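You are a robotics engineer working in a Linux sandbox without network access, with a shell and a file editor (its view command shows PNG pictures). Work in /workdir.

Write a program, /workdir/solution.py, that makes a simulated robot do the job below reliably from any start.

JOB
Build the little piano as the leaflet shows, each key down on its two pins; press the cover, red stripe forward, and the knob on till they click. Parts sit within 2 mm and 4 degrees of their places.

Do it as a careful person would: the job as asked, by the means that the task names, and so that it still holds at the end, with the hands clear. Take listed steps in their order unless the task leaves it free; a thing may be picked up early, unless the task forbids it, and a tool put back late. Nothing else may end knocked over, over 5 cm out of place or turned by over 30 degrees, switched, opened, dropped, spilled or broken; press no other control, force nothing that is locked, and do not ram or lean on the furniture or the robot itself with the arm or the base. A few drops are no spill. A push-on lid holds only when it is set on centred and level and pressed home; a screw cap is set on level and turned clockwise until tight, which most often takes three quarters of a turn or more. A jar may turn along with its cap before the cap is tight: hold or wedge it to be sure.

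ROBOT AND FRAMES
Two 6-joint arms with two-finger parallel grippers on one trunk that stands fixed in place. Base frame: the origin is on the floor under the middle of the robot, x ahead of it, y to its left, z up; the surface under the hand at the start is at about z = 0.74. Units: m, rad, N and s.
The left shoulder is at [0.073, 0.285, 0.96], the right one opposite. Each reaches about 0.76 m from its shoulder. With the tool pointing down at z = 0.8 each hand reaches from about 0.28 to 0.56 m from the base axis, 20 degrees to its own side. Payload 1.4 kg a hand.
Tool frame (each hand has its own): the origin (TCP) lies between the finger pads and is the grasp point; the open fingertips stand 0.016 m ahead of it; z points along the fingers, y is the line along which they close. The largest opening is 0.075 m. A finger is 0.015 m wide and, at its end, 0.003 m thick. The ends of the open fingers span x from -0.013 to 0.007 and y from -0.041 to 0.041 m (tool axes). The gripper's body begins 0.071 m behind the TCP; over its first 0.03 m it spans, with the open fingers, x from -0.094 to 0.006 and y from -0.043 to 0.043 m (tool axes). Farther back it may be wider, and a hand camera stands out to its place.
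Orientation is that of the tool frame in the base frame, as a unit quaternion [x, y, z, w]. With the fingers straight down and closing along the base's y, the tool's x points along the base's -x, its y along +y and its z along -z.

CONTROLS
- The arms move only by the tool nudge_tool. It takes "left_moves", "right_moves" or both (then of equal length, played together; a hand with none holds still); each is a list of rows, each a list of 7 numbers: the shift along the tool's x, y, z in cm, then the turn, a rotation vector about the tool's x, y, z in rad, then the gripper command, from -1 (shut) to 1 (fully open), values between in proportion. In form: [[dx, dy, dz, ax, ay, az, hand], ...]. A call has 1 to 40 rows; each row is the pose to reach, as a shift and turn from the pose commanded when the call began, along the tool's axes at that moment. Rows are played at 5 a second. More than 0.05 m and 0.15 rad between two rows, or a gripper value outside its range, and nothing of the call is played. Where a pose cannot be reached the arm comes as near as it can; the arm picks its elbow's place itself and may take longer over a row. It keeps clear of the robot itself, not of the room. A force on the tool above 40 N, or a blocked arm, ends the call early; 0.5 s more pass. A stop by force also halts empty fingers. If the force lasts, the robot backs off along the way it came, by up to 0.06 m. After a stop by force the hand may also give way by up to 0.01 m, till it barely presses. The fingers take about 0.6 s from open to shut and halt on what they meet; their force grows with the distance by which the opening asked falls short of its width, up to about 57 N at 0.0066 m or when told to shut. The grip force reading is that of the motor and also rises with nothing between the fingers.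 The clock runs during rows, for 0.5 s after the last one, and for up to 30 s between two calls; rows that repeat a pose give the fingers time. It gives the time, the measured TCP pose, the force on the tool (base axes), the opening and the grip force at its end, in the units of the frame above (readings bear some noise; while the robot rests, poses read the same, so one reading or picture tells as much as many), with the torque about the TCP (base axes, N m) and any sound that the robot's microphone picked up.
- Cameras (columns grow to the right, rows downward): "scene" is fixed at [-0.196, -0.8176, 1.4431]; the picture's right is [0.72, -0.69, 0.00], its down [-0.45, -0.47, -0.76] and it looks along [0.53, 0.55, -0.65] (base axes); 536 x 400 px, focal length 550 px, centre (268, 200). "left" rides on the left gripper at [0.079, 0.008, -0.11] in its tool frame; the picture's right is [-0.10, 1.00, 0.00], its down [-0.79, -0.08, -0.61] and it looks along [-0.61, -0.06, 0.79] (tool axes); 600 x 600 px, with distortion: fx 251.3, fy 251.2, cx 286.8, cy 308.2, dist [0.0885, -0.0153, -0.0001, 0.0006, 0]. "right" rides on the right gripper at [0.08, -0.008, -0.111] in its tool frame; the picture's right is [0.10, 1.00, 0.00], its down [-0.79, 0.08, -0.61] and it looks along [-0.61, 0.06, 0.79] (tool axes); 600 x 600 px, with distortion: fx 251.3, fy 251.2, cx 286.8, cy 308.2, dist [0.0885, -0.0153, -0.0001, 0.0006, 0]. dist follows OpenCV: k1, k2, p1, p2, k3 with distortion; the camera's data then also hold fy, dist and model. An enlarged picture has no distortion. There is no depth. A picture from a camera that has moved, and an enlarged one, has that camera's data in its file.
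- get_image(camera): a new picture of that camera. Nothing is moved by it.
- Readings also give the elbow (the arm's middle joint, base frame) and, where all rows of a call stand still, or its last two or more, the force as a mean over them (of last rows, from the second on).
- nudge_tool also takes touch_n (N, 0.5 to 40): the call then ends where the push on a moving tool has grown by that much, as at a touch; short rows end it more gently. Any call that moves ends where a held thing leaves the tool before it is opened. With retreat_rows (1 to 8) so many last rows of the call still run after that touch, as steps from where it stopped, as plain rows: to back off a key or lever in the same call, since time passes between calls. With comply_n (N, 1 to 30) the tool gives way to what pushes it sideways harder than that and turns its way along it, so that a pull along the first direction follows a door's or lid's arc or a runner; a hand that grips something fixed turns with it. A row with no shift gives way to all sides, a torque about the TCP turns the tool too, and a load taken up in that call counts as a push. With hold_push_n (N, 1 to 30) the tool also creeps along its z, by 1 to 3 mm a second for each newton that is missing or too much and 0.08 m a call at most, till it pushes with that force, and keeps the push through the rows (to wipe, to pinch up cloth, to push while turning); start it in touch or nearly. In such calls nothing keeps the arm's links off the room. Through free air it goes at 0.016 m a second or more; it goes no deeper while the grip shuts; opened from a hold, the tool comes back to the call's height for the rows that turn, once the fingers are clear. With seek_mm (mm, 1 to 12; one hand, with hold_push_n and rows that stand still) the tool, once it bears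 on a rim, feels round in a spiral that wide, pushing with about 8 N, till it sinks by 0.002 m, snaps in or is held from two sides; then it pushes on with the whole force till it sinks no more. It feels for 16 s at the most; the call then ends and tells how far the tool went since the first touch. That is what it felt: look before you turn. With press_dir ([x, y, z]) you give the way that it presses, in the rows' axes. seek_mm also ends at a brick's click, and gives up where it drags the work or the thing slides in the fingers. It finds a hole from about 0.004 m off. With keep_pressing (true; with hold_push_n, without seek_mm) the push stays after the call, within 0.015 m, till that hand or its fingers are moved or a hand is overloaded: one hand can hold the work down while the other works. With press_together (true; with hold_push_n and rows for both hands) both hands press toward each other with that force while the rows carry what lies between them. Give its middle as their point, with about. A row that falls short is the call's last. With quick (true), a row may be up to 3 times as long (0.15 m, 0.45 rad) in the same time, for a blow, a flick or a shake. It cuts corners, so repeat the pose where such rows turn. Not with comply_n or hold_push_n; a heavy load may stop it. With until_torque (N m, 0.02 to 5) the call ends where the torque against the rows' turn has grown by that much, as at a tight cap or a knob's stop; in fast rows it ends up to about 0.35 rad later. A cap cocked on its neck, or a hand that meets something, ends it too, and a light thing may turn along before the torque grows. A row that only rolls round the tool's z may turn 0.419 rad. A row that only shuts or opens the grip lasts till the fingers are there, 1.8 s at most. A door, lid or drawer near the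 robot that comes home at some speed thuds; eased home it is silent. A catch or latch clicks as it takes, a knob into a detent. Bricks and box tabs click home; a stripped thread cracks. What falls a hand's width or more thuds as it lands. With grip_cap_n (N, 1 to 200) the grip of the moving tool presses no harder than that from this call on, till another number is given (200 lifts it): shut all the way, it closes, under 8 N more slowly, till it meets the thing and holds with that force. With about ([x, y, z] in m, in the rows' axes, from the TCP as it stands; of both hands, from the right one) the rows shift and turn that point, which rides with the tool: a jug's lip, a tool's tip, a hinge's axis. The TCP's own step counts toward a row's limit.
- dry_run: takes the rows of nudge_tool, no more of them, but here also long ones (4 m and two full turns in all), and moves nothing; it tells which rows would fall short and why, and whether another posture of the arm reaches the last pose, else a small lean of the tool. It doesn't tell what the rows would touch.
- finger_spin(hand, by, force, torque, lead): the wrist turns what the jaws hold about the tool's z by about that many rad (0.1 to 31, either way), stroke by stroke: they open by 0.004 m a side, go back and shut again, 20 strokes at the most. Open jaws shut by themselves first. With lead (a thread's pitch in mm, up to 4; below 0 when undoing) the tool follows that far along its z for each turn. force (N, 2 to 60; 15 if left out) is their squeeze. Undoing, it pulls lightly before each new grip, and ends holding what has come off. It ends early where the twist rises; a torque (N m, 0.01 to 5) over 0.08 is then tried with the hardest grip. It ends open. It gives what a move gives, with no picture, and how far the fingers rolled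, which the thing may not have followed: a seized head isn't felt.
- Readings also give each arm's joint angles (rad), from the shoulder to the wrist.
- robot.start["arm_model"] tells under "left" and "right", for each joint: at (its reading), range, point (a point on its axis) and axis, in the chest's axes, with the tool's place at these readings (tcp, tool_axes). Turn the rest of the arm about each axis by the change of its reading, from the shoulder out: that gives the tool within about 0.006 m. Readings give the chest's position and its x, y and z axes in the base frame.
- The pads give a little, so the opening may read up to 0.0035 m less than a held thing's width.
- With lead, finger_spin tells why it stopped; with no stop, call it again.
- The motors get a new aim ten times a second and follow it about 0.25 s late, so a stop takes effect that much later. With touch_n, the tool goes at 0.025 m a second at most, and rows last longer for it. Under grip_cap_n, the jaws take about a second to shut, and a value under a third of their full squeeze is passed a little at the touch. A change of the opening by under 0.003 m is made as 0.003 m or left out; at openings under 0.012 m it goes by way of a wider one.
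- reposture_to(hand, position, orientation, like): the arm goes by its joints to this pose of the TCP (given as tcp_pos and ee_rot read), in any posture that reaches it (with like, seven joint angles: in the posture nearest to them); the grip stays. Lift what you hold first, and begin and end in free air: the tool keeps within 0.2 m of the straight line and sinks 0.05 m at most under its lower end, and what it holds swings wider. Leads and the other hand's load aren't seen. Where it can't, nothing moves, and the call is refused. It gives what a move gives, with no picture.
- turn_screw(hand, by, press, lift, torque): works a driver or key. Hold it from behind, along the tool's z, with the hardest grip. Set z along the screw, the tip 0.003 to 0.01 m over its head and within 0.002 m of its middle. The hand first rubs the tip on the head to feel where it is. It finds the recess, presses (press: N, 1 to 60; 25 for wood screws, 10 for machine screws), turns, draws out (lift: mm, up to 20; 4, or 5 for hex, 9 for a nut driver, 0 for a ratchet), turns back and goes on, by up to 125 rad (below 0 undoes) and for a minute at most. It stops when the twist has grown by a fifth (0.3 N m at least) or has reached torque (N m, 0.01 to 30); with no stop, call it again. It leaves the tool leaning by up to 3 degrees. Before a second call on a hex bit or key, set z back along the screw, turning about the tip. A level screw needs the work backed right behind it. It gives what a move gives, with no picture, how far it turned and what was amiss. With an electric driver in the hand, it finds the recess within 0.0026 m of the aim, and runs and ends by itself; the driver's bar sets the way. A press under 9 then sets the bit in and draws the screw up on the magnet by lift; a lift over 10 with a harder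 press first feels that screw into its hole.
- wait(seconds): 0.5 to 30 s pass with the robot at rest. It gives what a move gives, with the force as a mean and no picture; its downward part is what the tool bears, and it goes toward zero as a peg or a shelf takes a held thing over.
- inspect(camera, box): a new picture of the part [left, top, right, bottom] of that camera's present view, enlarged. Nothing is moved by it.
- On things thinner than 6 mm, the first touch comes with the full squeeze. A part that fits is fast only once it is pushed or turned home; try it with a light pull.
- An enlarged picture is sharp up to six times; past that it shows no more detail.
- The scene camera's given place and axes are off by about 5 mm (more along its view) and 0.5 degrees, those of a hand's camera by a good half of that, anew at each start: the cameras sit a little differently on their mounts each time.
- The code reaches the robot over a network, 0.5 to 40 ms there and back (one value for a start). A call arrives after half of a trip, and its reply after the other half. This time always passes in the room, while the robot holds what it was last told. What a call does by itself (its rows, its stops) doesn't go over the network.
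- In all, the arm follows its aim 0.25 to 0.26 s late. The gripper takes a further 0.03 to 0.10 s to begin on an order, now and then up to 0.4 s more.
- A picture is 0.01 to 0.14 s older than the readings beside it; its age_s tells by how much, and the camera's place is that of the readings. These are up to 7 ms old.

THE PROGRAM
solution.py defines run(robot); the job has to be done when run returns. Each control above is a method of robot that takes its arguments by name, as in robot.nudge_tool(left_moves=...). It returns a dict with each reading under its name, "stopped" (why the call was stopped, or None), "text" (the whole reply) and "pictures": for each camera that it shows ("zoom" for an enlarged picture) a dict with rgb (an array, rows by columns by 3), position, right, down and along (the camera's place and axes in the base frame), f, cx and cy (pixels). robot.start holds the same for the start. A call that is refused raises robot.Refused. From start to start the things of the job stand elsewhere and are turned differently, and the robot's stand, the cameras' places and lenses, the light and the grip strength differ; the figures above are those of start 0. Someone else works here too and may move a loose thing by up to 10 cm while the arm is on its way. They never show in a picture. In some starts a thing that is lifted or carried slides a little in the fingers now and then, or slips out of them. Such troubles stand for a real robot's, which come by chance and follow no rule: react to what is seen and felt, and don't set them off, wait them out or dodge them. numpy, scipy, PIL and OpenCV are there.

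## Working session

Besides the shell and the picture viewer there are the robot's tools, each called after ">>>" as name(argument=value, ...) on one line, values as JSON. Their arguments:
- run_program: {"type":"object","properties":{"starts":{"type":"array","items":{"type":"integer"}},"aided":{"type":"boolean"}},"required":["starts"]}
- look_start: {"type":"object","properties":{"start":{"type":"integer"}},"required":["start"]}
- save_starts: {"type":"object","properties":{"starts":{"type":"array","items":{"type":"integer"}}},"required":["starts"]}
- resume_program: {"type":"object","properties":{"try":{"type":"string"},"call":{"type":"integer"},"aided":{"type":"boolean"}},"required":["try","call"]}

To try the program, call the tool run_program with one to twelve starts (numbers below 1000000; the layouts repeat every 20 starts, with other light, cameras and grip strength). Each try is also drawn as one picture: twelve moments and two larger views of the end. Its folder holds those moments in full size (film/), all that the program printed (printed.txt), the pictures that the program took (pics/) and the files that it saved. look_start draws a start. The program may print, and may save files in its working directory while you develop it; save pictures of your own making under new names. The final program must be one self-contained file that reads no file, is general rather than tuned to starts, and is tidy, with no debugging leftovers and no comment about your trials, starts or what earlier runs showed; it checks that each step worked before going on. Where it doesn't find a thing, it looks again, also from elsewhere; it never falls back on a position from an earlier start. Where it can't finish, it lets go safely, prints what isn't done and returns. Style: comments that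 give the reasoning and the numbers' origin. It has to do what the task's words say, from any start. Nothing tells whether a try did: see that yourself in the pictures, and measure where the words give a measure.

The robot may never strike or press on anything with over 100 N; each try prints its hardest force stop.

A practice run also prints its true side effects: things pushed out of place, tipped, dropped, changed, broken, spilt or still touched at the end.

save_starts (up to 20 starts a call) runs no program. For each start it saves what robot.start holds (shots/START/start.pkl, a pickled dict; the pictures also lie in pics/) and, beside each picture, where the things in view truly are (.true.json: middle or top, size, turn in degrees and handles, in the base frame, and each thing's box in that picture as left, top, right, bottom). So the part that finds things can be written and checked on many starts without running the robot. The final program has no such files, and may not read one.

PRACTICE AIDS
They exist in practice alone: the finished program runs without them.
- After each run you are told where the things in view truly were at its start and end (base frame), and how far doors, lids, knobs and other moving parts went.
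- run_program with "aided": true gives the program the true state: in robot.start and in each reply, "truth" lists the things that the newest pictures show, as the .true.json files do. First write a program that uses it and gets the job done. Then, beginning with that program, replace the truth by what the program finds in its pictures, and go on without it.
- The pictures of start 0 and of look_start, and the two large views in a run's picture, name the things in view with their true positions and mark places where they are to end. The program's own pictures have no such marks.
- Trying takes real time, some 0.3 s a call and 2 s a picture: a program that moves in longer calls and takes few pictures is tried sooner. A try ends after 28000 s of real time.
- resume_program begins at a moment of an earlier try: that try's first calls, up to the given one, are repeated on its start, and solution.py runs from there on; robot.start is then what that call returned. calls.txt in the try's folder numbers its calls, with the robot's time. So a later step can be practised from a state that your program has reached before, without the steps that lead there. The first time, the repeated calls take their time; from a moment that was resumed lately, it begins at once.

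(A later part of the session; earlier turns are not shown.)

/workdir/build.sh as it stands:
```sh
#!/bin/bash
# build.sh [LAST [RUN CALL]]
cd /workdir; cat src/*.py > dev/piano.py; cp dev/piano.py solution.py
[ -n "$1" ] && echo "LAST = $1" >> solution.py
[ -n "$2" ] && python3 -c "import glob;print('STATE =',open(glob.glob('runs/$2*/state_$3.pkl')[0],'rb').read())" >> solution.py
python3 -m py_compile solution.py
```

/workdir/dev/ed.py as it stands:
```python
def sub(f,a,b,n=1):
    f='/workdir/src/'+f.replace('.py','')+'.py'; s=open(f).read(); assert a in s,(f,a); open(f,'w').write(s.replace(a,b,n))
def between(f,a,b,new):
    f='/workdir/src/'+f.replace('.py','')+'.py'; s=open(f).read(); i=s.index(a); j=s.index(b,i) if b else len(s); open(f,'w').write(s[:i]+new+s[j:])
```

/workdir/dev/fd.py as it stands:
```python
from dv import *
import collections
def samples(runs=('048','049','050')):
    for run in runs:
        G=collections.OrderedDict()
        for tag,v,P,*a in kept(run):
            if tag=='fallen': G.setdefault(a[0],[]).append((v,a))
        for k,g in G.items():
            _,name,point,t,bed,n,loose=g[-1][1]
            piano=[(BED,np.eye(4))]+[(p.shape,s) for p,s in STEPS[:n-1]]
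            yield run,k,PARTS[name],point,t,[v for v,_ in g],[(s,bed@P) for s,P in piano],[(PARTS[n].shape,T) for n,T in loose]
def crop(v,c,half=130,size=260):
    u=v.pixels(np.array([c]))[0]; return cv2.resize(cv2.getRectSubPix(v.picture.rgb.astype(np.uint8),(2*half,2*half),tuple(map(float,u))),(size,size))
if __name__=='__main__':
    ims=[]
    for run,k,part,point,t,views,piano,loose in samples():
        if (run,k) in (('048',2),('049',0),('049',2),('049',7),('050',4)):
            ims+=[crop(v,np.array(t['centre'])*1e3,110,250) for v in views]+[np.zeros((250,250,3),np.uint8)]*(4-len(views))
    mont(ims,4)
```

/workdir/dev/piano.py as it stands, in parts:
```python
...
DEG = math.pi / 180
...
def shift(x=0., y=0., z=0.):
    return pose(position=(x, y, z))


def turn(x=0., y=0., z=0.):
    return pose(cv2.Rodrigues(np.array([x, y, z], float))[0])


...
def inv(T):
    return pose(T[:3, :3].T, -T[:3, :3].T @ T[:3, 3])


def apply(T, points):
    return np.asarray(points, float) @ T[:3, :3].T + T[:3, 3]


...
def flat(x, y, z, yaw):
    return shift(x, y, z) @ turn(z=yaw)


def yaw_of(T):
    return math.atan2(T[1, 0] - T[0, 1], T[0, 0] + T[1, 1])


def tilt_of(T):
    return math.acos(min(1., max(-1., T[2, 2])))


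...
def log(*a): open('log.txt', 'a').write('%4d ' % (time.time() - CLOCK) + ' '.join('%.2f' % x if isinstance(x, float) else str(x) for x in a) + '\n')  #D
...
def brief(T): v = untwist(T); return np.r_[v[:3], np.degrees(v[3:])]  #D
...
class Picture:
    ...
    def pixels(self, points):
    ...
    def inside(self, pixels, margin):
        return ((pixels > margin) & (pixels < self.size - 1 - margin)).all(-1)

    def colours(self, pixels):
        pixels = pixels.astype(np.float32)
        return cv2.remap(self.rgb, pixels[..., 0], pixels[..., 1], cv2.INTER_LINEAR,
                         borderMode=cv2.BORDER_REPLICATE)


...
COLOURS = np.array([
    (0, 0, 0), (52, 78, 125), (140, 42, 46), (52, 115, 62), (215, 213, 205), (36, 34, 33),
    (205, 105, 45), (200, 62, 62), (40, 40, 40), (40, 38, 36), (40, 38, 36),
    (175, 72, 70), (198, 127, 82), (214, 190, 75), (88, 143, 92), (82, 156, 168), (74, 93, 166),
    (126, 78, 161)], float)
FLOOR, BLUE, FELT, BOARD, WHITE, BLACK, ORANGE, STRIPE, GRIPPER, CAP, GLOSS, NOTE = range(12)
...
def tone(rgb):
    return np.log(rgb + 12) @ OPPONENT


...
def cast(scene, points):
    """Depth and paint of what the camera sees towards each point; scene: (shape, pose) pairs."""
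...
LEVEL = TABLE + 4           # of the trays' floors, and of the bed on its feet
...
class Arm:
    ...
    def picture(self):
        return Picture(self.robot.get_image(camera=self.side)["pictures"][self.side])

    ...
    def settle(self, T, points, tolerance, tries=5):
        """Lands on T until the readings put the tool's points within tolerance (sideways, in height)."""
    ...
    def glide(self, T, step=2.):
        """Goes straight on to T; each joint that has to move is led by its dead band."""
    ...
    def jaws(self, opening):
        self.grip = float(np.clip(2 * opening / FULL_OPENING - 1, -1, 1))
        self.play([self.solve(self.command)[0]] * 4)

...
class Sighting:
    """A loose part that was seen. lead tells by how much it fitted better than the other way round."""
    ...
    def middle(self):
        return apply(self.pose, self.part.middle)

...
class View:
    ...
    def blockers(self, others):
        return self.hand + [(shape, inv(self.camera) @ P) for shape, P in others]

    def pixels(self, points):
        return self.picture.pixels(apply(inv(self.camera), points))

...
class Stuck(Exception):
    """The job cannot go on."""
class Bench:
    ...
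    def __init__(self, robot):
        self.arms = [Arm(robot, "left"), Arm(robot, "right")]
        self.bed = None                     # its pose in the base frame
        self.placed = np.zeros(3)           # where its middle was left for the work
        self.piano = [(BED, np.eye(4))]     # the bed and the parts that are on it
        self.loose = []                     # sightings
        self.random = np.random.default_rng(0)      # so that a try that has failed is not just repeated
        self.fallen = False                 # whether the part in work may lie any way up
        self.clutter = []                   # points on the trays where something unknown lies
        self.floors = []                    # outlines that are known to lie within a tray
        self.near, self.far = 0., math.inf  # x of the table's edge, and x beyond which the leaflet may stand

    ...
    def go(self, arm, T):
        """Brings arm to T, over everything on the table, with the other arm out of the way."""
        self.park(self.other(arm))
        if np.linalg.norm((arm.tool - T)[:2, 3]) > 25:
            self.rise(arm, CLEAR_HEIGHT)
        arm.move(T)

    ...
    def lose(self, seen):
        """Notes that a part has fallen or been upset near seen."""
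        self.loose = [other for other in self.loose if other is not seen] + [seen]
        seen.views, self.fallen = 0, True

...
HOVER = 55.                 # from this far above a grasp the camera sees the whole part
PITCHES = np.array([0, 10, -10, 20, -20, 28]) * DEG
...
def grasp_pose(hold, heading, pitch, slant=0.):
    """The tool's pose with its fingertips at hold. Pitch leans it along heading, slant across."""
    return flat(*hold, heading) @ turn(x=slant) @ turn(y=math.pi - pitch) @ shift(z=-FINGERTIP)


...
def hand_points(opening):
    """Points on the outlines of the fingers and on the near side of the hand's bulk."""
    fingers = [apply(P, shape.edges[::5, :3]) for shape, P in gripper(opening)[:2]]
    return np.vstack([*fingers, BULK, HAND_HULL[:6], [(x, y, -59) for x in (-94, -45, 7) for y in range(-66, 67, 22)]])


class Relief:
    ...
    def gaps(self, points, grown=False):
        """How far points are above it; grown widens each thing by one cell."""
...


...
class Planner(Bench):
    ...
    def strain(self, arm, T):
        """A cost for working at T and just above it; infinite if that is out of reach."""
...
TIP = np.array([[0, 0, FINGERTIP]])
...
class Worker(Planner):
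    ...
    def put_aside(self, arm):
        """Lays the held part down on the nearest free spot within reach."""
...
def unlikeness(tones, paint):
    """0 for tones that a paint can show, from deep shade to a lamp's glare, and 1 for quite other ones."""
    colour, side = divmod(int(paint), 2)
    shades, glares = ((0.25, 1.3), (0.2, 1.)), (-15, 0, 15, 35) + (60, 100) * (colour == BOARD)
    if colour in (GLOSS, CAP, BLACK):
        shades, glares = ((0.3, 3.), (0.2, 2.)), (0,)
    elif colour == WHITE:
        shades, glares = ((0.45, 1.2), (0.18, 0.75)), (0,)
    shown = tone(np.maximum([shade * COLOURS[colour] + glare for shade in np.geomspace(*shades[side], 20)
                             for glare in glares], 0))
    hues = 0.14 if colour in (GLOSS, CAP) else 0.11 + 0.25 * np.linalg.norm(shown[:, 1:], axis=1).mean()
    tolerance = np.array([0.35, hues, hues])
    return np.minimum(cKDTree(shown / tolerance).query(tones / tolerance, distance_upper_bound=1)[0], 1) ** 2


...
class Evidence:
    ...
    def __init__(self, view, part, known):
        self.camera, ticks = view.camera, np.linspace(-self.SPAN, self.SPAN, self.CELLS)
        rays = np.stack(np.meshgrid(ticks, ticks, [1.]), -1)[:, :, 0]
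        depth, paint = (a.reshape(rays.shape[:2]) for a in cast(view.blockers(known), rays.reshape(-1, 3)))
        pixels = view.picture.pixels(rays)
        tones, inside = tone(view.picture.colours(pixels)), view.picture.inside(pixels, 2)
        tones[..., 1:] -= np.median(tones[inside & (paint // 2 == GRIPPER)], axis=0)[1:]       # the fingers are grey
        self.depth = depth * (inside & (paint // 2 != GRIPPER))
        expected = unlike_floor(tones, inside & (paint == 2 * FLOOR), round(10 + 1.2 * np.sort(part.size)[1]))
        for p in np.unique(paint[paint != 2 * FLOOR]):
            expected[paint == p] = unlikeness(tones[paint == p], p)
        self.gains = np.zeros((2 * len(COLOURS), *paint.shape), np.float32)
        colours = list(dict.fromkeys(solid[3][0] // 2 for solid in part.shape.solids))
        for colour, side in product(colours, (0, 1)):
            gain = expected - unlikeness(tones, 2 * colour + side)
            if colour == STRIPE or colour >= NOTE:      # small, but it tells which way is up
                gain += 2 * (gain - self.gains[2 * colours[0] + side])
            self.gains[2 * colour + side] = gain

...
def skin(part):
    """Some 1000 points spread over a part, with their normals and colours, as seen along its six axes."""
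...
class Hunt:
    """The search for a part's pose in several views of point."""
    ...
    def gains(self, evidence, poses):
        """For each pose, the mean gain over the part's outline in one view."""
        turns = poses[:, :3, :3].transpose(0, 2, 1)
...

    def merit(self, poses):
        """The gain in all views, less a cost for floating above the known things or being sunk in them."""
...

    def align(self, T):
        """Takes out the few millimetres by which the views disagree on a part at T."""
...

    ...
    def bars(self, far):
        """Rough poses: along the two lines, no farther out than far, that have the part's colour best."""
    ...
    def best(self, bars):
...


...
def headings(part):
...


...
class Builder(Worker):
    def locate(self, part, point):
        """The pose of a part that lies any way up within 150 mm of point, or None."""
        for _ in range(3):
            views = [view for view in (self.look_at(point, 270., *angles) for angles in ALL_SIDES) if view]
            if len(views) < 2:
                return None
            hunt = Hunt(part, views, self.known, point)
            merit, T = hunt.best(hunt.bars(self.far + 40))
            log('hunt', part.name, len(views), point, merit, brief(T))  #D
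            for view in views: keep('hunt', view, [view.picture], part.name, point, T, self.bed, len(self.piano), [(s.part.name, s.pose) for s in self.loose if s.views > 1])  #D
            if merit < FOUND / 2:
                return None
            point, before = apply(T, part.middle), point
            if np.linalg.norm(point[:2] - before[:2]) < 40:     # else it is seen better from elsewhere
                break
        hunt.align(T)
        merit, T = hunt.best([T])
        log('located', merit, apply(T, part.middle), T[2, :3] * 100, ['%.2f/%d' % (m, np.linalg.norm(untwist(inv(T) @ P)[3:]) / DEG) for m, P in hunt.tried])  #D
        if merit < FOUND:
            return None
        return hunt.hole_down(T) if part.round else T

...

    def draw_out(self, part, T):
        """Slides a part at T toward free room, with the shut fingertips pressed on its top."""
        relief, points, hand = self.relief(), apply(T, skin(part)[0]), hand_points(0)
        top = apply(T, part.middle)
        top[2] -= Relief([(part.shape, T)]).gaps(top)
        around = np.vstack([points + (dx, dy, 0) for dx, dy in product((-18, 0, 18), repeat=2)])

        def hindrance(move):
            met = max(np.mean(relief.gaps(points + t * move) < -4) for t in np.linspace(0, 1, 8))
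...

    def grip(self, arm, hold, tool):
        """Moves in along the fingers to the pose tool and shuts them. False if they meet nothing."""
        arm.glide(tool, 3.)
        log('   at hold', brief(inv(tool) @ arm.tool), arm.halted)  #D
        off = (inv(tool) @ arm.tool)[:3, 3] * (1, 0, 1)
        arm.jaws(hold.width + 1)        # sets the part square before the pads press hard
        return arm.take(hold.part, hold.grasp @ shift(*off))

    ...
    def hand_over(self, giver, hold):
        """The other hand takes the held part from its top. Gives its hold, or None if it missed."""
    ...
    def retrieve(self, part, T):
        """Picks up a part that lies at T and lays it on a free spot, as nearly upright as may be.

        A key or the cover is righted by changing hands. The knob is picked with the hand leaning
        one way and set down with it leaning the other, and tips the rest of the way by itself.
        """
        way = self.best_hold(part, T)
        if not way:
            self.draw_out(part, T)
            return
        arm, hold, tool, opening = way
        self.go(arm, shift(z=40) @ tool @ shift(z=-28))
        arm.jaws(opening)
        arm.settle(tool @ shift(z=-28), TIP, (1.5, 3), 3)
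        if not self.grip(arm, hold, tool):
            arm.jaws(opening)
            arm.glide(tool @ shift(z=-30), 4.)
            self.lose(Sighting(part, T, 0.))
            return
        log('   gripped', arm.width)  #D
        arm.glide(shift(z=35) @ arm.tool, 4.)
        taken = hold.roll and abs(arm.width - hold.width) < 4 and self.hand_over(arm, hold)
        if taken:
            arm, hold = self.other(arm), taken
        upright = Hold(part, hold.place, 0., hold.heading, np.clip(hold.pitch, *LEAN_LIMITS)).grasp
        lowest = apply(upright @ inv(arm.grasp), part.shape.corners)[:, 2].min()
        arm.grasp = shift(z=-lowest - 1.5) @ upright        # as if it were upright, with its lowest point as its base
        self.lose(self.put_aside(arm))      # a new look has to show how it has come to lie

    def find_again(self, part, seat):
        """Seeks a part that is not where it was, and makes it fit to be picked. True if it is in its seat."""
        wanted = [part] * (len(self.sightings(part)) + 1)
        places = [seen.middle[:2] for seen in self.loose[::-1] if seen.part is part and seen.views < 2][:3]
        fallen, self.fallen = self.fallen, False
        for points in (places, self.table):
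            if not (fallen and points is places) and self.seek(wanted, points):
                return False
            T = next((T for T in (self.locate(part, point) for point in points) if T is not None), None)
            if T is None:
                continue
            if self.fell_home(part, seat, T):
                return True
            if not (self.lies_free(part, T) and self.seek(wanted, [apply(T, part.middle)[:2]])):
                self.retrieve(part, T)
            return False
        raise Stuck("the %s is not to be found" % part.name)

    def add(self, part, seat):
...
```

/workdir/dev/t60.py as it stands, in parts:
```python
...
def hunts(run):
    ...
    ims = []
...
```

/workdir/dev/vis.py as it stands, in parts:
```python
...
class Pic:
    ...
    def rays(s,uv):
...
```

```bash
cd /workdir/dev; cat ed.py; cp done.pkl /tmp/done.pkl; time python3 t51.py 2>&1 | grep -v hole | cut -c1-150
```

```text
def sub(f,a,b,n=1):
    f='/workdir/src/'+f.replace('.py','')+'.py'; s=open(f).read(); assert a in s,(f,a); open(f,'w').write(s.replace(a,b,n))
def between(f,a,b,new):
    f='/workdir/src/'+f.replace('.py','')+'.py'; s=open(f).read(); i=s.index(a); j=s.index(b,i) if b else len(s); open(f,'w').write(s[:i]+new+s[j:])
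048 0 sharp err [-3. -6. -0.] tilt 0 5 yaw -85.0 -86 0.30/0 0.30/0 0.27/178 0.25/179 chance 0.00 8
048 1 sharp err [-0. -2. -1.] tilt 0 7 yaw -88.0 -88 0.38/0 0.32/178 0.32/178 0.30/179 chance 0.00 8
048 2 sharp err [ 2.  6. -5.] tilt 0 59 yaw -87.0 85 0.65/0 0.64/27 0.63/176 0.62/175 chance 0.00 8
048 3 sharp err [2. 0. 1.] tilt 0 6 yaw -88.0 -88 0.36/0 0.31/179 0.31/179 0.30/178 chance 0.00 8
048 4 sharp err [ 1.  2. -1.] tilt 3 3 yaw -87.0 -87 0.39/0 0.36/173 0.35/179 0.34/66 chance 0.00 8
048 5 cover err [ 1. -3. -2.] tilt 4 6 yaw -64.0 -64 1.29/0 1.29/0 0.95/178 0.94/179 chance 0.00 9
[ 0.92 -0.32 -0.25]
048 6 knob err [-1.  1. -2.] tilt 89 104 yaw -114.0 143 0.71/180 0.71/7 0.70/108 0.69/91 chance 0.00 6
049 0 F err [3. 1. 0.] tilt 89 90 yaw -1.0 9 0.70/0 0.61/179 0.61/179 0.58/179 chance 0.00 8
049 1 G err [1. 1. 0.] tilt 0 12 yaw -44.0 -45 0.51/0 0.37/179 0.33/87 0.32/178 chance 0.00 8
049 2 A err [ 4.  1. -4.] tilt 89 87 yaw -92.0 -73 0.60/0 0.57/96 0.55/175 0.53/176 chance 0.00 8
049 3 B err [-1.  0.  1.] tilt 0 4 yaw -99.0 -99 0.75/0 0.50/82 0.50/99 0.49/173 chance 0.00 7
049 4 top C err [-1. -1. -2.] tilt 6 11 yaw -135.0 -136 0.62/0 0.52/179 0.52/178 0.50/178 chance 0.00 9
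049 5 sharp err [ 1. -0. -0.] tilt 90 91 yaw 87.0 34 0.47/0 0.45/174 0.45/10 0.44/145 chance 0.00 8
049 6 sharp err [ 0. -3. -0.] tilt 0 3 yaw -89.0 -90 0.30/0 0.29/1 0.28/178 0.27/178 chance 0.00 8
[ 0.31 -0.43  0.85]
049 7 knob err [ 2.  5. -3.] tilt 89 32 yaw 123.0 -48 0.80/180 0.80/49 0.80/178 0.77/166 chance 0.00 6
049 8 cover err [ 1. -4.  2.] tilt 0 2 yaw -91.0 -91 1.24/0 1.23/0 0.93/176 0.90/179 chance 0.00 9
050 0 C err [ 2. -1. -1.] tilt 39 37 yaw -85.0 -85 0.62/0 0.54/58 0.52/176 0.51/158 chance 0.00 8
050 1 D err [-1.  1.  2.] tilt 180 173 yaw 76.0 77 0.58/0 0.53/67 0.49/83 0.48/179 chance 0.00 9
050 2 E err [-9. -2.  2.] tilt 0 1 yaw 1.0 2 0.83/0 0.63/93 0.63/179 0.61/82 chance 0.00 7
050 3 top C err [ 6. -2.  1.] tilt 0 1 yaw -90.0 -89 0.78/0 0.68/179 0.68/179 0.59/101 chance 0.00 9
050 4 sharp err [ 6. -0. -3.] tilt 60 67 yaw -80.0 -70 0.52/0 0.52/1 0.47/65 0.44/178 chance 0.00 8
050 5 sharp err [10.  2. -5.] tilt 0 1 yaw -94.0 -93 0.56/0 0.55/178 0.54/81 0.50/179 chance 0.00 9
050 6 sharp err [10. -1. -3.] tilt 0 4 yaw -90.0 -87 0.34/0 0.32/178 0.32/176 0.31/177 chance 0.00 8
[-0.01  0.29  0.96]
050 7 knob err [-5.  1.  0.] tilt 89 17 yaw -88.0 124 0.73/0 0.73/132 0.73/138 0.72/123 chance 0.00 7
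050 8 cover err [12.  1. -4.] tilt 174 174 yaw -80.0 103 1.17/0 1.17/179 1.12/179 1.12/48 chance 0.00 9
real	3m23.460s
user	3m43.935s
sys	0m1.134s
```

```bash
cd /workdir/dev; python3 - <<'EOF'
from ed import *
sub('j_fallen', "tones, inside = tone(view.picture.colours(pixels)), view.picture.inside(pixels, 2)", "tones, inside = tone(view.picture.colours(pixels)), view.picture.inside(pixels, 2)\n        tones[..., 1:] = cv2.GaussianBlur(tones[..., 1:], (0, 0), 1.)       # dark hues drown in grain")
sub('j_fallen', "hues = 0.14 if colour in (GLOSS, CAP) else", "hues = 0.14 + 0.08 * side if colour in (GLOSS, CAP) else")
EOF
cd ..; ./build.sh; cd dev; cat > t62.py <<'EOF'
from t60 import *
H = list(hunts('056'))
for i in (0, 10, 11):
    part, point, T, views, known = H[i]
    h = Hunt(part, views, known, point); m, P = h.best(h.bars(520)); h.align(P); m2, P = h.best([P])
    G = flat(353, 165, LEVEL, 91 * DEG) @ shift(-part.middle[0], -part.middle[1])
    h = Hunt(part, views, known, point)
    print(i, round(m, 2), round(m2, 2), apply(P, part.middle).round(), round(tilt_of(P) / DEG), 'at G', h.merit(G[None]), [h.gains(e, G[None])[0].round(2) for e in h.evidence], 'at old', h.merit(T[None]))
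EOF
python3 t62.py & python3 t51.py sharp 2>&1 | grep -v hole | cut -c1-150; wait
```

```text
0 0.51 0.53 [ 415. -160.  750.] 149 at G [-0.15] [np.float64(0.04), np.float64(-0.84), np.float64(0.06), np.float64(0.0), np.float64(0.0)] at old [0.47]
10 0.46 0.47 [370. 115. 754.] 151 at G [-0.06] [np.float64(0.06), np.float64(-0.26), np.float64(0.19), np.float64(-0.08), np.float64(-0.23)] at old [0.44]
11 0.5 0.51 [382. 115. 753.] 160 at G [-0.03] [np.float64(0.02), np.float64(-0.22), np.float64(0.29), np.float64(-0.03), np.float64(-0.22)] at old [0.5]
048 0 sharp err [-2. -5. -1.] tilt 0 2 yaw -85.0 -86 0.52/0 0.47/179 0.45/179 0.45/176 chance 0.00 10
048 1 sharp err [-0. -1. -1.] tilt 0 5 yaw -88.0 -88 0.56/0 0.50/177 0.48/179 0.48/179 chance 0.00 11
048 2 sharp err [ 2.  4. -2.] tilt 0 6 yaw -87.0 -88 0.76/0 0.72/178 0.71/178 0.70/178 chance 0.00 10
048 3 sharp err [3. 1. 3.] tilt 0 9 yaw -88.0 -88 0.40/0 0.40/0 0.38/179 0.36/179 chance 0.00 9
048 4 sharp err [ 2.  1. -0.] tilt 3 2 yaw -87.0 -87 0.44/0 0.41/178 0.40/179 0.39/178 chance 0.00 8
049 5 sharp err [-2. -3.  6.] tilt 90 30 yaw 87.0 -93 0.62/0 0.59/179 0.59/178 0.56/178 chance 0.00 8
049 6 sharp err [ 0. -3. -2.] tilt 0 2 yaw -89.0 -89 0.50/0 0.47/179 0.45/179 0.45/179 chance 0.00 8
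050 4 sharp err [ 6. -0. -2.] tilt 60 30 yaw -80.0 -86 0.65/0 0.62/179 0.60/86 0.56/179 chance 0.00 8
050 5 sharp err [ 9.  2. -5.] tilt 0 1 yaw -94.0 -93 0.70/0 0.67/177 0.65/179 0.65/179 chance 0.00 8
050 6 sharp err [ 10.   2. -13.] tilt 0 152 yaw -90.0 -89 0.44/0 0.43/179 0.43/175 0.42/178 chance 0.00 8
```

```bash
cd /workdir/dev; python3 - <<'EOF'
from ed import *
sub('j_fallen', "hues = 0.14 + 0.08 * side if colour in (GLOSS, CAP) else", "hues = 0.14 if colour in (GLOSS, CAP) else")
EOF
cd ..; ./build.sh; cd dev; cat >> t62.py <<'EOF'
part, point, T, views, known = H[10]
for v in views:
    ticks = np.linspace(-1.1, 1.1, 380); rays = np.stack(np.meshgrid(ticks, ticks, [1.]), -1)[:, :, 0]
    depth, paint = (a.reshape(rays.shape[:2]) for a in cast(v.blockers(known), rays.reshape(-1, 3)))
    px = v.picture.pixels(rays); t = tone(v.picture.colours(px)); ins = v.picture.inside(px, 2)
    print(v.arm.side if hasattr(v, 'arm') and v.arm else '', np.median(t[ins & (paint // 2 == GRIPPER)], axis=0), np.median(t[ins & (paint == 2 * WHITE)], axis=0))
EOF
python3 t62.py & python3 t51.py sharp 2>&1 | grep -v hole | cut -c1-150; wait
```

```text
0 0.43 0.44 [ 415. -159.  749.] 60 at G [-0.17] [np.float64(0.0), np.float64(-0.84), np.float64(0.0), np.float64(0.0), np.float64(0.0)] at old [0.41]
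10 0.28 0.28 [374. 115. 753.] 171 at G [-0.14] [np.float64(0.0), np.float64(-0.27), np.float64(-0.01), np.float64(-0.16), np.float64(-0.26)] at old [0.26]
11 0.34 0.36 [381. 115. 753.] 162 at G [-0.11] [np.float64(0.0), np.float64(-0.26), np.float64(0.02), np.float64(-0.1), np.float64(-0.23)] at old [0.34]
 [3.23 0.02 0.  ] [ 4.54 -0.    0.01]
 [3.21 0.1  0.03] [ 4.66 -0.01  0.01]
 [ 3.36  0.01 -0.02] [ 4.55 -0.    0.01]
 [ 3.27  0.08 -0.02] [ 4.44 -0.    0.02]
 [3.   0.05 0.02] [ 4.52 -0.    0.01]
048 0 sharp err [-2. -5. -0.] tilt 0 4 yaw -85.0 -86 0.34/0 0.33/0 0.30/178 0.30/178 chance 0.00 10
048 1 sharp err [-0. -2. -1.] tilt 0 6 yaw -88.0 -88 0.42/0 0.42/1 0.36/177 0.36/177 chance 0.00 10
048 2 sharp err [ 2.  2. -1.] tilt 0 4 yaw -87.0 -88 0.69/0 0.67/179 0.65/54 0.64/176 chance 0.00 9
048 3 sharp err [1. 0. 1.] tilt 0 6 yaw -88.0 -88 0.38/0 0.33/178 0.33/179 0.32/177 chance 0.00 10
048 4 sharp err [ 2.  2. -1.] tilt 3 3 yaw -87.0 -88 0.41/0 0.38/173 0.37/179 0.35/179 chance 0.00 8
049 5 sharp err [ 0. -0. -0.] tilt 90 88 yaw 87.0 -99 0.51/0 0.50/8 0.49/177 0.49/171 chance 0.00 8
049 6 sharp err [-0. -3. -1.] tilt 0 3 yaw -89.0 -90 0.35/0 0.35/0 0.32/177 0.32/178 chance 0.00 8
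050 4 sharp err [ 6. -0. -3.] tilt 60 69 yaw -80.0 -68 0.52/0 0.51/9 0.47/64 0.44/164 chance 0.00 8
050 5 sharp err [ 11.   4. -10.] tilt 0 92 yaw -94.0 -152 0.59/0 0.57/178 0.57/176 0.56/179 chance 0.00 8
050 6 sharp err [10. -1. -2.] tilt 0 4 yaw -90.0 -88 0.37/0 0.35/177 0.35/178 0.34/172 chance 0.00 8
```

```bash
cd /workdir/dev; cat ../src/y_dev.py ../src/z_run.py; sed -n 1,125p ../src/d_things.py
```

```text
import io, os  #D
class Counted:  #D
    def __init__(self, robot, calls=0): self.robot, self.calls = robot, calls  #D
    def __getattr__(self, name):  #D
        f = getattr(self.robot, name)  #D
        if name in ('start', 'Refused'): return f  #D
        def call(**k): self.calls += 1; return f(**k)  #D
        return call  #D
SHARED = [BED, *WHITES, SHARP, COVER, KNOB] + [p.shape for p in (*WHITES, SHARP, COVER, KNOB)]  #D
class Saver(pickle.Pickler):  #D
    def persistent_id(self, o): return 'robot' if isinstance(o, Counted) else next((i for i, s in enumerate(SHARED) if s is o), None)  #D
def checkpoint(w, tag):  #D
    robot = w.arms[0].robot  #D
    state = {**w.__dict__, 'arms': [{**a.__dict__, 'reply': {k: v for k, v in a.reply.items() if k != 'pictures'}} for a in w.arms], 'loose': [s.__dict__ for s in w.loose]}  #D
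    with open('state_%d.pkl' % robot.calls, 'wb') as f: Saver(f).dump((robot.calls, state))  #D
    log('CHECKPOINT', robot.calls, tag)  #D
def restore(cls, robot, data):  #D
    u = pickle.Unpickler(io.BytesIO(data)); u.persistent_load = lambda i: robot if i == 'robot' else SHARED[i]  #D
    robot.calls, state = u.load()  #D
    def make(c, d): o = c.__new__(c); o.__dict__.update(d); return o  #D
    return make(cls, {'clutter': [], 'fallen': False, 'placed': apply(state['bed'], BED_MIDDLE), 'random': np.random.default_rng(0), **state, 'arms': [make(Arm, {'clicks': 0, 'gripped': 0., **a}) for a in state['arms']], 'loose': [make(Sighting, {'rim': 0., 'prised': 0, 'refused': -math.inf, **s}) for s in state['loose']]})  #D
STATE, LAST = None, 15  #D
def run(robot):
    robot = Counted(robot)
    worker = restore(Builder, robot, STATE) if STATE else Builder(robot)
    try:
        try:
            if worker.bed is None:
                worker.calibrate()
                worker.take_stock()
                checkpoint(worker, 'stock')
            for part, seat in STEPS[len(worker.piano) - 1:LAST]:
                checkpoint(worker, part.name)
                worker.add(part, seat)
            print('built')
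        except Stuck as e:
            print(e, len(worker.piano) - 1)
            log('STUCK', e)
        worker.withdraw()
    finally:
        pickle.dump(KEPT, open('kept.pkl', 'wb'))
# ----------------------------------------------------------------------------------------
# The things. Their measures were taken from close-ups with the hand cameras.
# ----------------------------------------------------------------------------------------

TABLE = 740.
LEVEL = TABLE + 4           # of the trays' floors, and of the bed on its feet
RIM = 7.                    # how far a tray's rim reaches up into a key that is wedged on it


def bed_shape():
    """The origin lies on its underside, below the middle of the key row; y points to the rear."""
    bed = Shape(4.)
    for block in ((-139.8, -95, -90.8, 92, 0, 35), (95, 107.8, -90.8, 92, 0, 35),       # cheeks
                  (-131, 103, 80, 92, 0, 35), (-131, 103, -90.8, 87, 0, 14)):           # back wall, floor
        bed.add(box(*(np.array(block) + [2, -2] * 3)), BLUE, rounded=2.)
    bed.add(box(-94, 94, -76, -18, 13, 15.3), FELT, edges="top")
    bed.add(box(-94, 94, 52, 75, 13, 15.3), FELT, edges="top")
    bed.add(box(-94, 94, -8, 40, 13, 14.5), BOARD, edges="top")
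    for k in range(8):
        bed.add(drum((k - 3.5) * 23.5, -83, 4, 13, 14.1, 8), NOTE + k % 7, edges="top")
    return bed


def finger_shape(side):
    """A finger with its pad at y = 0; side is 1 or -1. Levels: z, far x, pad's y, back's y."""
    levels = [np.array([(x, side * y, z) for x in (far, 6) for y in (pad, back)])
              for z, far, pad, back in ((16, -4.4, 0, 2.8), (8.7, -11.7, 0, 4.2), (-10.8, -28.3, 0.6, 7.6),
                                        (-40, -49.6, 2, 19.8), (-60, -62, 2, 28))]
    finger = Shape(1.)
    for i in range(4):
        finger.add(np.vstack(levels[i:i + 2]), GRIPPER, edges="all" if i < 3 else "none")
    return finger


FINGERS = finger_shape(1), finger_shape(-1)
PALM = (Shape(1.).add(box(-94, 7, -66, 66, -85, -59), GRIPPER, edges="none")
        .add(box(-94, 13, -45, 45, -200, -85), GRIPPER, edges="none"))


def gripper(opening):
    return [(FINGERS[0], shift(y=opening / 2)), (FINGERS[1], shift(y=-opening / 2)), (PALM, np.eye(4))]


PITCH = 23.5                # of the white keys. C to E share their rear width by fifths, F to B by sevenths.
HEAD_X = (np.arange(8) - 3.5) * PITCH
FIFTH, SEVENTH = 3 * PITCH / 5, 4 * PITCH / 7
TAIL_X = np.r_[-4 * PITCH + FIFTH * np.array([0.5, 2.5, 4.5]),
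               -PITCH + SEVENTH * np.array([0.5, 2.5, 4.5, 6.5]), HEAD_X[7]]
TAIL_WIDTH = np.array([FIFTH] * 3 + [SEVENTH] * 4 + [PITCH])
SHARP_X = np.r_[-4 * PITCH + FIFTH * np.array([1.5, 3.5]), -PITCH + SEVENTH * np.array([1.5, 3.5, 5.5])]


KEY_LEVEL, KEY_HEIGHT, CHEEK_TOP = 15.3, 16., 35.       # the keys rest on felt
REAR_PIN, FRONT_PIN, SHARP_PIN = 64., -60., -26.        # the pins' y
LABEL_Y = -74.2
REAR_TIP, FRONT_TIP, PEG_TIP, SHAFT_TIP = 36., 26.7, 44., 46.


class Part:
    """A kind of loose part. Its frame has the origin on its underside, and y toward the rear.

    holes: x and y of each hole, and how far its pin stands above the part's seat.
    hold: the point between the fingertips when it is gripped; width: its width there.
    beside: the top of what lies under the fingers at its seat, in the bed's frame.
    """

    def __init__(self, name, shape, holes, hold, width, beside):
        self.name, self.shape, self.hold, self.width, self.beside = name, shape, np.array(hold, float), width, beside
        self.holes, self.pins = np.array(holes) * [1, 1, 0], np.array(holes)[:, 2]
        self.body = [(shape, np.eye(4))]
        self.low, self.high = shape.corners.min(0), shape.corners.max(0)
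        self.middle, self.size = (self.low + self.high) / 2, self.high - self.low
        self.round = len(holes) == 1
        self.long_axis, self.short_axis = np.eye(3)[[0, 1] if self.size[0] > 100 else [1, 0]]
        self.outline = np.array([(x, y, 0) for x in np.linspace(self.low[0], self.high[0], 2 + int(self.size[0] / 15))
                                 for y in np.linspace(self.low[1], self.high[1], 2 + int(self.size[1] / 15))])


def white_key(k, name):
    """The origin lies on the tail's middle line. Neighbours are 1.1 mm apart."""
    head, tail, x = (PITCH - 1.1) / 2, (TAIL_WIDTH[k] - 1.1) / 2, HEAD_X[k] - TAIL_X[k]
    top = KEY_HEIGHT
    shape = Shape(2.5).add(box(x - head, x + head, -88, -40.3, 0, top), WHITE)
    shape.add(box(-tail, tail, -41, 77, 0, top), WHITE)
    shape.add(drum(x, LABEL_Y, 8, top - 1, top + 0.05, 16), NOTE + k % 7, edges="top")
    shape.add(drum(0, REAR_PIN, 2.15, top - 1, top + 0.05, 8), BLACK, edges="top")
    holes = [(0, REAR_PIN, REAR_TIP - KEY_LEVEL), (x, FRONT_PIN, FRONT_TIP - KEY_LEVEL)]
    # C, F and top C go in beside a cheek or a tail, which leaves no room for a finger: they are
    # held near the top, so that the pins have hold of them before they are let go.
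    beside = {0: CHEEK_TOP, 3: KEY_LEVEL + top, 7: CHEEK_TOP}.get(k, KEY_LEVEL)
    return Part(name, shape, holes, (0, 5, 9.5 if beside > KEY_LEVEL else 5), 2 * tail, beside)


def sharp_key():
    cap = np.vstack([box(-6, 6, -38.9, 46.8, 16, 16)[::2], box(-4.65, 4.65, -33.6, 46.8, 27.6, 27.6)[::2]])
    shape = Shape(2.).add(box(-6.1, 6.1, -39, 76.8, 0, KEY_HEIGHT), GLOSS).add(cap, CAP)
    shape.add(drum(0, REAR_PIN, 2.3, KEY_HEIGHT - 1, KEY_HEIGHT + 0.05, 20), BLACK, edges="top")
    holes = [(0, REAR_PIN, REAR_TIP - KEY_LEVEL), (0, SHARP_PIN, FRONT_TIP - KEY_LEVEL)]
    return Part("sharp", shape, holes, (0, 14, 10), 12., KEY_LEVEL + KEY_HEIGHT)


def key_cover():
    shape = Shape(3.).add(box(-108.5, 108.5, -19.7, 19.7, 0, 20.3), BLUE)
    shape.add(box(-104.8, 104.8, -19.3, -13.3, 19, 20.35), STRIPE, edges="top")
    holes = [(x, 0, PEG_TIP - CHEEK_TOP) for x in (-101.5, 101.5)]
    return Part("cover", shape, holes, (0, 0, 10), 40., KEY_LEVEL + 27.5)


def volume_knob():
    rings = np.vstack([drum(0, 0, 11.75, 0, 0, 20)[::2], drum(0, 0, 11., 16.9, 16.9, 20)[::2]])
    return Part("knob", Shape(1.5).add(rings, ORANGE), [(0, 0, SHAFT_TIP - CHEEK_TOP)], (0, 0, 6), 22.5, CHEEK_TOP)


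BED, BED_MIDDLE = bed_shape(), np.array([-16., 0, 0])
BED_OUTLINE = np.array([(x, y, 0) for x in np.linspace(-140, 108, 18) for y in np.linspace(-91, 92, 14)])
WHITES = [white_key(k, name) for k, name in enumerate(["C", "D", "E", "F", "G", "A", "B", "top C"])]
SHARP, COVER, KNOB = sharp_key(), key_cover(), volume_knob()
PUSH_FITS = COVER, KNOB
SHARP_PROFILE = np.array([(0, -39, 0), (0, -39, 16), (0, -33.6, 27.6), (0, 46.8, 27.6), (0, 76.8, 16)])
# The leaflet's order: each part with its seat in the bed's frame.
STEPS = ([(key, shift(x, 0, KEY_LEVEL)) for key, x in zip(WHITES, TAIL_X)]
         + [(SHARP, shift(x, 0, KEY_LEVEL)) for x in SHARP_X]
         + [(COVER, shift(-0.3, 72, CHEEK_TOP)), (KNOB, shift(-117.5, -17.3, CHEEK_TOP))])
```

```bash
cd /workdir/dev; python3 - <<'EOF'
from ed import *
between('k_build', "    def draw_out(self", "    def grip(self", '''    def push_out(self, part, T):
        """Shoves a part at T toward free room with the shut fingertips."""
        relief, hand, middle = self.relief(), hand_points(0), apply(T, part.middle)
        points = apply(T, skin(part)[0])
        around = np.vstack([points + (dx, dy, 0) for dx, dy in product((-18, 0, 18), repeat=2)])

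        def hindrance(move):
            met = max(np.mean(relief.gaps(points + t * move) < -4) for t in np.linspace(0, 1, 8))
            outside = max(0., self.near + 20 - (middle + move)[0], (middle + move)[0] - self.far)
            return (10 * met + np.mean(relief.gaps(around + move) < -4) + 0.02 * outside
                    + 0.0005 * np.linalg.norm(move) + 0.02 * self.random.random())

        options = []
        for angle in yaw_of(T @ turn(z=headings(part)[0])) + np.arange(24) * 15 * DEG:
            local = apply(inv(flat(*middle, angle)), points)
            behind = apply(flat(*middle, angle), (local[np.abs(local[:, 1]) < 8, 0].min() - 16, 0, 0))
            for length in (30, 60, 90):
                move = apply(turn(z=angle), (length, 0, 0))
                cost, stroke = 30 * hindrance(move), shift(*move * (1 + 10 / length))
                for heading, pitch in product(np.arange(4) * 90 * DEG, PITCHES[:3]):
                    poses = [P @ grasp_pose(behind, angle + heading, pitch) for P in (np.eye(4), stroke)]
                    gap = min(relief.gaps(apply(P, hand), True).min() for P in poses)
                    options += [(cost + max(0., 3 - gap) ** 2 + 3 * abs(pitch) + sum(self.strain(arm, P) for P in poses),
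                                 arm, *poses) for arm in self.arms]
        cost, arm, start, end = min(options, key=lambda option: option[0])
        log('push', middle, brief(start), (end - start)[:3, 3], arm.side, cost)  #D
        if cost > 50:
            raise Stuck("the %s has fallen where the fingers cannot get at it" % part.name)
        self.go(arm, shift(z=HOVER) @ start)
        arm.jaws(0)
        arm.settle(shift(z=25) @ start, TIP, (1.5, 3), 3)
        arm.glide(start, 3.)
        arm.glide(end, 3.)
        log('   pushed', (apply(arm.tool, TIP) - apply(end, TIP))[0], arm.reply[arm.side + '_wrist_force'])  #D
        arm.glide(shift(z=30) @ arm.tool, 4.)
        self.lose(Sighting(part, end @ inv(start) @ T, 0.))

''')
sub('k_build', "self.draw_out(part, T)", "self.push_out(part, T)")
sub('k_build', '''            self.lose(Sighting(part, T, 0.))
            return
        log('   gripped', ''', '''            self.lose(Sighting(part, T, 0.))
            self.phantoms.append((part.shape, T))
            return
        log('   gripped', ''')
sub('k_build', '''        taken = hold.roll and abs(arm.width - hold.width) < 4 and self.hand_over(arm, hold)
''', '''        as_seen = abs(arm.width - hold.width) < 4
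        taken = as_seen and hold.roll and self.hand_over(arm, hold)
''')
sub('k_build', '''        self.lose(self.put_aside(arm))      # a new look has to show how it has come to lie
''', '''        spot = self.put_aside(arm)
        spot.lead = 0.
        if hold.roll or part.round or not as_seen:      # a new look has to show how it has come to lie
            self.lose(spot)
''')
sub('k_build', "hunt = Hunt(part, views, self.known, point)", "hunt = Hunt(part, views, self.known + self.phantoms, point)")
sub('k_build', '''        raise Stuck("the %s is not to be found" % part.name)
''', '''        if not self.phantoms:
            raise Stuck("the %s is not to be found" % part.name)
        self.phantoms = []
        return False
''')
sub('k_build', "        self.clutter = []\n", "        self.clutter, self.phantoms = [], []\n")
sub('g_bench', "        self.floors = [] ", "        self.phantoms = []                  # where that part seemed to lie, but the fingers met nothing\n        self.floors = [] ")
sub('y_dev', "{'clutter': [], ", "{'clutter': [], 'phantoms': [], ")
sub('j_fallen', "tones[..., 1:] -= np.median(tones[inside & (paint // 2 == GRIPPER)], axis=0)[1:]       # the fingers are grey", "tones[..., 1:] -= 0.6 * np.median(tones[inside & (paint // 2 == GRIPPER)], axis=0)[1:]     # they are about grey")
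EOF
cd ..; ./build.sh; cd dev; grep -n "def yaw_of" -A3 piano.py; python3 t62.py | head -3 & python3 t51.py 2>&1 | grep -v hole | cut -c1-120; wait
```

```text
58:def yaw_of(T):
59-    return math.atan2(T[1, 0] - T[0, 1], T[0, 0] + T[1, 1])
60-
61-
0 0.49 0.52 [ 415. -159.  748.] 65 at G [-0.17] [np.float64(0.0), np.float64(-0.87), np.float64(0.0), np.float64(0.0), np.float64(0.0)] at old [0.48]
10 0.35 0.35 [374. 115. 753.] 170 at G [-0.12] [np.float64(0.02), np.float64(-0.27), np.float64(-0.02), np.float64(-0.09), np.float64(-0.23)] at old [0.33]
11 0.38 0.41 [382. 115. 753.] 162 at G [-0.1] [np.float64(0.01), np.float64(-0.25), np.float64(-0.01), np.float64(-0.04), np.float64(-0.19)] at old [0.38]
048 0 sharp err [-2. -5. -0.] tilt 0 4 yaw -85.0 -86 0.36/0 0.36/0 0.36/0 0.32/178 chance 0.00 10
048 1 sharp err [ 0. -2. -1.] tilt 0 6 yaw -88.0 -89 0.42/0 0.42/1 0.36/177 0.36/176 chance 0.00 9
048 2 sharp err [ 3.  7. -5.] tilt 0 59 yaw -87.0 -87 0.72/0 0.71/178 0.71/28 0.66/179 chance 0.00 9
048 3 sharp err [1. 0. 1.] tilt 0 6 yaw -88.0 -88 0.40/0 0.35/179 0.34/178 0.34/177 chance 0.00 9
048 4 sharp err [ 2.  1. -1.] tilt 3 3 yaw -87.0 -88 0.43/0 0.39/173 0.39/178 0.37/179 chance 0.00 8
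048 5 cover err [ 2. -3. -2.] tilt 4 6 yaw -64.0 -64 1.30/0 1.30/0 0.96/179 0.96/178 chance 0.00 8
[ 0.91 -0.32 -0.27]
048 6 knob err [-1.  0. -2.] tilt 89 106 yaw -114.0 143 0.73/180 0.73/105 0.73/177 0.72/9 chance 0.00 6
049 0 F err [2. 1. 1.] tilt 89 91 yaw -1.0 22 0.76/0 0.67/178 0.67/178 0.64/179 chance 0.00 7
049 1 G err [ 2.  2. -0.] tilt 0 6 yaw -44.0 -45 0.67/0 0.52/179 0.48/79 0.46/179 chance 0.00 7
049 2 A err [ 3.  3. -3.] tilt 89 86 yaw -92.0 -64 0.80/0 0.80/0 0.75/179 0.75/97 chance 0.00 7
049 3 B err [-0.  0.  1.] tilt 0 5 yaw -99.0 -99 0.81/0 0.56/79 0.55/175 0.54/102 chance 0.00 7
049 4 top C err [-1. -0. -1.] tilt 6 10 yaw -135.0 -136 0.80/0 0.69/178 0.67/178 0.67/130 chance 0.00 9
049 5 sharp err [ 1. -0. -0.] tilt 90 88 yaw 87.0 -92 0.70/0 0.70/0 0.67/175 0.67/171 chance 0.00 8
049 6 sharp err [-1. -4. -2.] tilt 0 3 yaw -89.0 -90 0.31/0 0.30/0 0.30/0 0.27/177 chance 0.00 8
[ 0.33 -0.44  0.84]
049 7 knob err [ 2.  5. -2.] tilt 89 33 yaw 123.0 -50 0.84/180 0.84/179 0.84/52 0.81/160 chance 0.00 6
049 8 cover err [ 1. -4.  1.] tilt 0 3 yaw -91.0 -92 1.21/0 0.91/179 0.91/179 0.90/179 chance 0.00 9
050 0 C err [ 2. -1. -0.] tilt 39 37 yaw -85.0 -85 0.64/0 0.58/58 0.55/172 0.52/148 chance 0.00 7
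050 1 D err [-1.  1.  2.] tilt 180 175 yaw 76.0 77 0.62/0 0.58/66 0.54/84 0.52/178 chance 0.00 8
050 2 E err [-9. -3.  2.] tilt 0 3 yaw 1.0 2 0.87/0 0.65/94 0.65/179 0.65/179 chance 0.00 7
050 3 top C err [ 6. -2.  0.] tilt 0 1 yaw -90.0 -89 0.80/0 0.68/179 0.68/179 0.61/178 chance 0.00 8
050 4 sharp err [ 6. -0. -3.] tilt 60 58 yaw -80.0 -76 0.58/0 0.53/55 0.50/178 0.50/116 chance 0.00 8
050 5 sharp err [12.  3. -9.] tilt 0 87 yaw -94.0 135 0.60/0 0.60/2 0.59/178 0.58/177 chance 0.00 8
050 6 sharp err [11. -2. -2.] tilt 0 4 yaw -90.0 -88 0.38/0 0.36/177 0.36/177 0.35/166 chance 0.00 7
[-0.03  0.23  0.97]
050 7 knob err [-5.  0. -0.] tilt 89 13 yaw -88.0 117 0.74/0 0.74/117 0.74/138 0.74/133 chance 0.00 6
050 8 cover err [13.  2. -5.] tilt 174 174 yaw -80.0 103 1.19/0 1.19/179 1.13/179 1.13/48 chance 0.00 8
```

```bash
cd /workdir/dev; cat > t63.py <<'EOF'
import piano, sys
piano.COLOURS[[piano.GLOSS, piano.CAP]] = eval(sys.argv.pop(1))
exec(open(sys.argv.pop(1)).read())
EOF
(python3 t63.py "(37,38,38)" t62.py | head -3) & python3 t63.py "(37,38,38)" t51.py sharp 2>&1 | grep -v hole | cut -c1-120; wait
```

```text
0 0.66 0.67 [ 414. -159.  745.] 90 at G [-0.17] [np.float64(0.0), np.float64(-0.87), np.float64(0.01), np.float64(0.0), np.float64(0.0)] at old [0.65]
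10 0.17 0.19 [353. 167. 755.] 9 at G [0.06] [np.float64(0.23), np.float64(-0.17), np.float64(0.18), np.float64(0.02), np.float64(0.04)] at old [0.14]
11 0.22 0.24 [355. 168. 755.] 3 at G [0.12] [np.float64(0.19), np.float64(-0.0), np.float64(0.26), np.float64(0.11), np.float64(0.06)] at old [0.12]
048 0 sharp err [-1. -5. -3.] tilt 0 5 yaw -85.0 -86 0.25/0 0.25/2 0.21/177 0.21/177 chance 0.00 9
048 1 sharp err [ 0. -2. -1.] tilt 0 5 yaw -88.0 -88 0.29/0 0.29/0 0.22/179 0.22/179 chance 0.00 9
048 2 sharp err [ 2.  2. -2.] tilt 0 4 yaw -87.0 -88 0.79/0 0.76/53 0.74/120 0.73/176 chance 0.00 8
048 3 sharp err [2. 4. 3.] tilt 0 45 yaw -88.0 -88 0.44/0 0.44/179 0.44/0 0.44/140 chance 0.00 8
048 4 sharp err [ 1.  1. -1.] tilt 3 2 yaw -87.0 -87 0.51/0 0.50/179 0.49/112 0.47/179 chance 0.00 8
049 5 sharp err [-0.  1. -1.] tilt 90 91 yaw 87.0 60 0.74/0 0.74/0 0.68/174 0.67/172 chance 0.00 7
049 6 sharp err [-1. -3. -1.] tilt 0 5 yaw -89.0 -90 0.17/0 0.17/0 0.14/179 0.13/179 chance 0.00 8
050 4 sharp err [ 6. -0. -3.] tilt 60 69 yaw -80.0 -70 0.84/0 0.75/177 0.75/177 0.75/177 chance 0.00 8
050 5 sharp err [ 9. -0. -3.] tilt 0 7 yaw -94.0 -93 0.48/0 0.43/179 0.43/177 0.42/177 chance 0.00 9
050 6 sharp err [11. -2. -2.] tilt 0 4 yaw -90.0 -89 0.26/0 0.23/178 0.22/179 0.22/175 chance 0.00 9
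```

```bash
cd /workdir/dev; python3 - <<'EOF'
from ed import *
sub('j_fallen', "shades, glares = ((0.3, 3.), (0.2, 2.)), (0,)", "shades, glares = ((0.2, 2.5), (0.1, 1.5)), (0, np.array([8, 10, 11]), np.array([24, 29, 31]))     # daylight is bluish")
EOF
cd ..; ./build.sh; cd dev; python3 t62.py | head -3 & python3 t51.py sharp 2>&1 | grep -v hole | cut -c1-120; wait
```

```text
0 0.78 0.79 [ 414. -159.  746.] 89 at G [-0.17] [np.float64(0.0), np.float64(-0.87), np.float64(0.02), np.float64(0.0), np.float64(0.0)] at old [0.77]
10 0.43 0.44 [376. 115. 754.] 165 at G [0.18] [np.float64(0.27), np.float64(0.02), np.float64(0.31), np.float64(0.05), np.float64(0.22)] at old [0.43]
11 0.41 0.44 [375. 115. 754.] 161 at G [0.24] [np.float64(0.24), np.float64(0.18), np.float64(0.41), np.float64(0.14), np.float64(0.22)] at old [0.41]
048 0 sharp err [-2. -5. -0.] tilt 0 3 yaw -85.0 -86 0.45/0 0.45/0 0.45/0 0.40/178 chance 0.00 9
048 1 sharp err [ 0. -2. -1.] tilt 0 8 yaw -88.0 -88 0.46/0 0.41/178 0.40/178 0.38/178 chance 0.00 10
048 2 sharp err [ 2.  3. -1.] tilt 0 50 yaw -87.0 -92 0.83/0 0.82/178 0.82/172 0.81/179 chance 0.00 9
048 3 sharp err [1. 5. 6.] tilt 0 52 yaw -88.0 -85 0.53/0 0.51/179 0.48/173 0.46/179 chance 0.00 9
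048 4 sharp err [  2.  -4. -10.] tilt 3 113 yaw -87.0 -91 0.51/0 0.49/179 0.49/179 0.47/178 chance 0.00 8
049 5 sharp err [ 1.  0. -0.] tilt 90 89 yaw 87.0 -63 0.88/0 0.88/0 0.81/179 0.81/174 chance 0.00 8
049 6 sharp err [-0. -2. -1.] tilt 0 5 yaw -89.0 -90 0.36/0 0.36/0 0.33/179 0.32/179 chance 0.00 8
050 4 sharp err [ 6. -0. -3.] tilt 60 69 yaw -80.0 -68 0.91/0 0.91/0 0.81/178 0.80/168 chance 0.00 9
050 5 sharp err [10.  3. -6.] tilt 0 91 yaw -94.0 -180 0.68/0 0.67/4 0.67/176 0.67/176 chance 0.00 8
050 6 sharp err [11. -1. -2.] tilt 0 4 yaw -90.0 -88 0.42/0 0.41/177 0.40/178 0.40/167 chance 0.00 9
```

```bash
cd /workdir/dev; python3 - <<'EOF'
from ed import *
sub('j_fallen', "shades, glares = ((0.2, 2.5), (0.1, 1.5)), (0, np.array([8, 10, 11]), np.array([24, 29, 31]))     # daylight is bluish", "shades, glares = ((0.3, 3.), (0.2, 2.)), (0, np.array([-2, 0, 1]))        # daylight is bluish")
EOF
cd ..; ./build.sh; cd dev; python3 t62.py | head -3 & python3 t51.py sharp 2>&1 | grep -v hole | cut -c1-120; wait
```

```text
0 0.71 0.73 [ 415. -159.  746.] 91 at G [-0.17] [np.float64(0.0), np.float64(-0.87), np.float64(0.01), np.float64(0.0), np.float64(0.0)] at old [0.71]
10 0.43 0.45 [376. 115. 754.] 166 at G [0.1] [np.float64(0.29), np.float64(-0.12), np.float64(0.29), np.float64(0.04), np.float64(-0.02)] at old [0.43]
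11 0.44 0.47 [382. 115. 753.] 161 at G [0.1] [np.float64(0.11), np.float64(0.0), np.float64(0.34), np.float64(0.09), np.float64(-0.06)] at old [0.44]
048 0 sharp err [-2. -5. -0.] tilt 0 4 yaw -85.0 -86 0.41/0 0.41/0 0.36/178 0.36/178 chance 0.00 10
048 1 sharp err [ 0. -2. -1.] tilt 0 7 yaw -88.0 -88 0.46/0 0.46/0 0.40/179 0.40/179 chance 0.00 9
048 2 sharp err [ 2.  8. -7.] tilt 0 85 yaw -87.0 95 0.85/0 0.83/179 0.83/179 0.79/175 chance 0.00 10
048 3 sharp err [1. 4. 3.] tilt 0 43 yaw -88.0 -89 0.45/0 0.45/145 0.45/179 0.44/2 chance 0.00 10
048 4 sharp err [ 2.  2. -1.] tilt 3 2 yaw -87.0 -88 0.51/0 0.48/67 0.48/179 0.47/179 chance 0.00 9
049 5 sharp err [ 1.  0. -1.] tilt 90 90 yaw 87.0 51 0.86/0 0.86/0 0.80/168 0.80/169 chance 0.00 8
049 6 sharp err [-0. -3. -1.] tilt 0 3 yaw -89.0 -90 0.33/0 0.33/0 0.29/178 0.29/177 chance 0.00 8
050 4 sharp err [ 6. -0. -3.] tilt 60 70 yaw -80.0 -68 0.83/0 0.73/177 0.73/61 0.73/177 chance 0.00 8
050 5 sharp err [10.  3. -6.] tilt 0 89 yaw -94.0 164 0.66/0 0.64/176 0.64/177 0.62/177 chance 0.00 8
050 6 sharp err [10. -1. -1.] tilt 0 4 yaw -90.0 -88 0.41/0 0.39/177 0.38/176 0.37/173 chance 0.00 8
```

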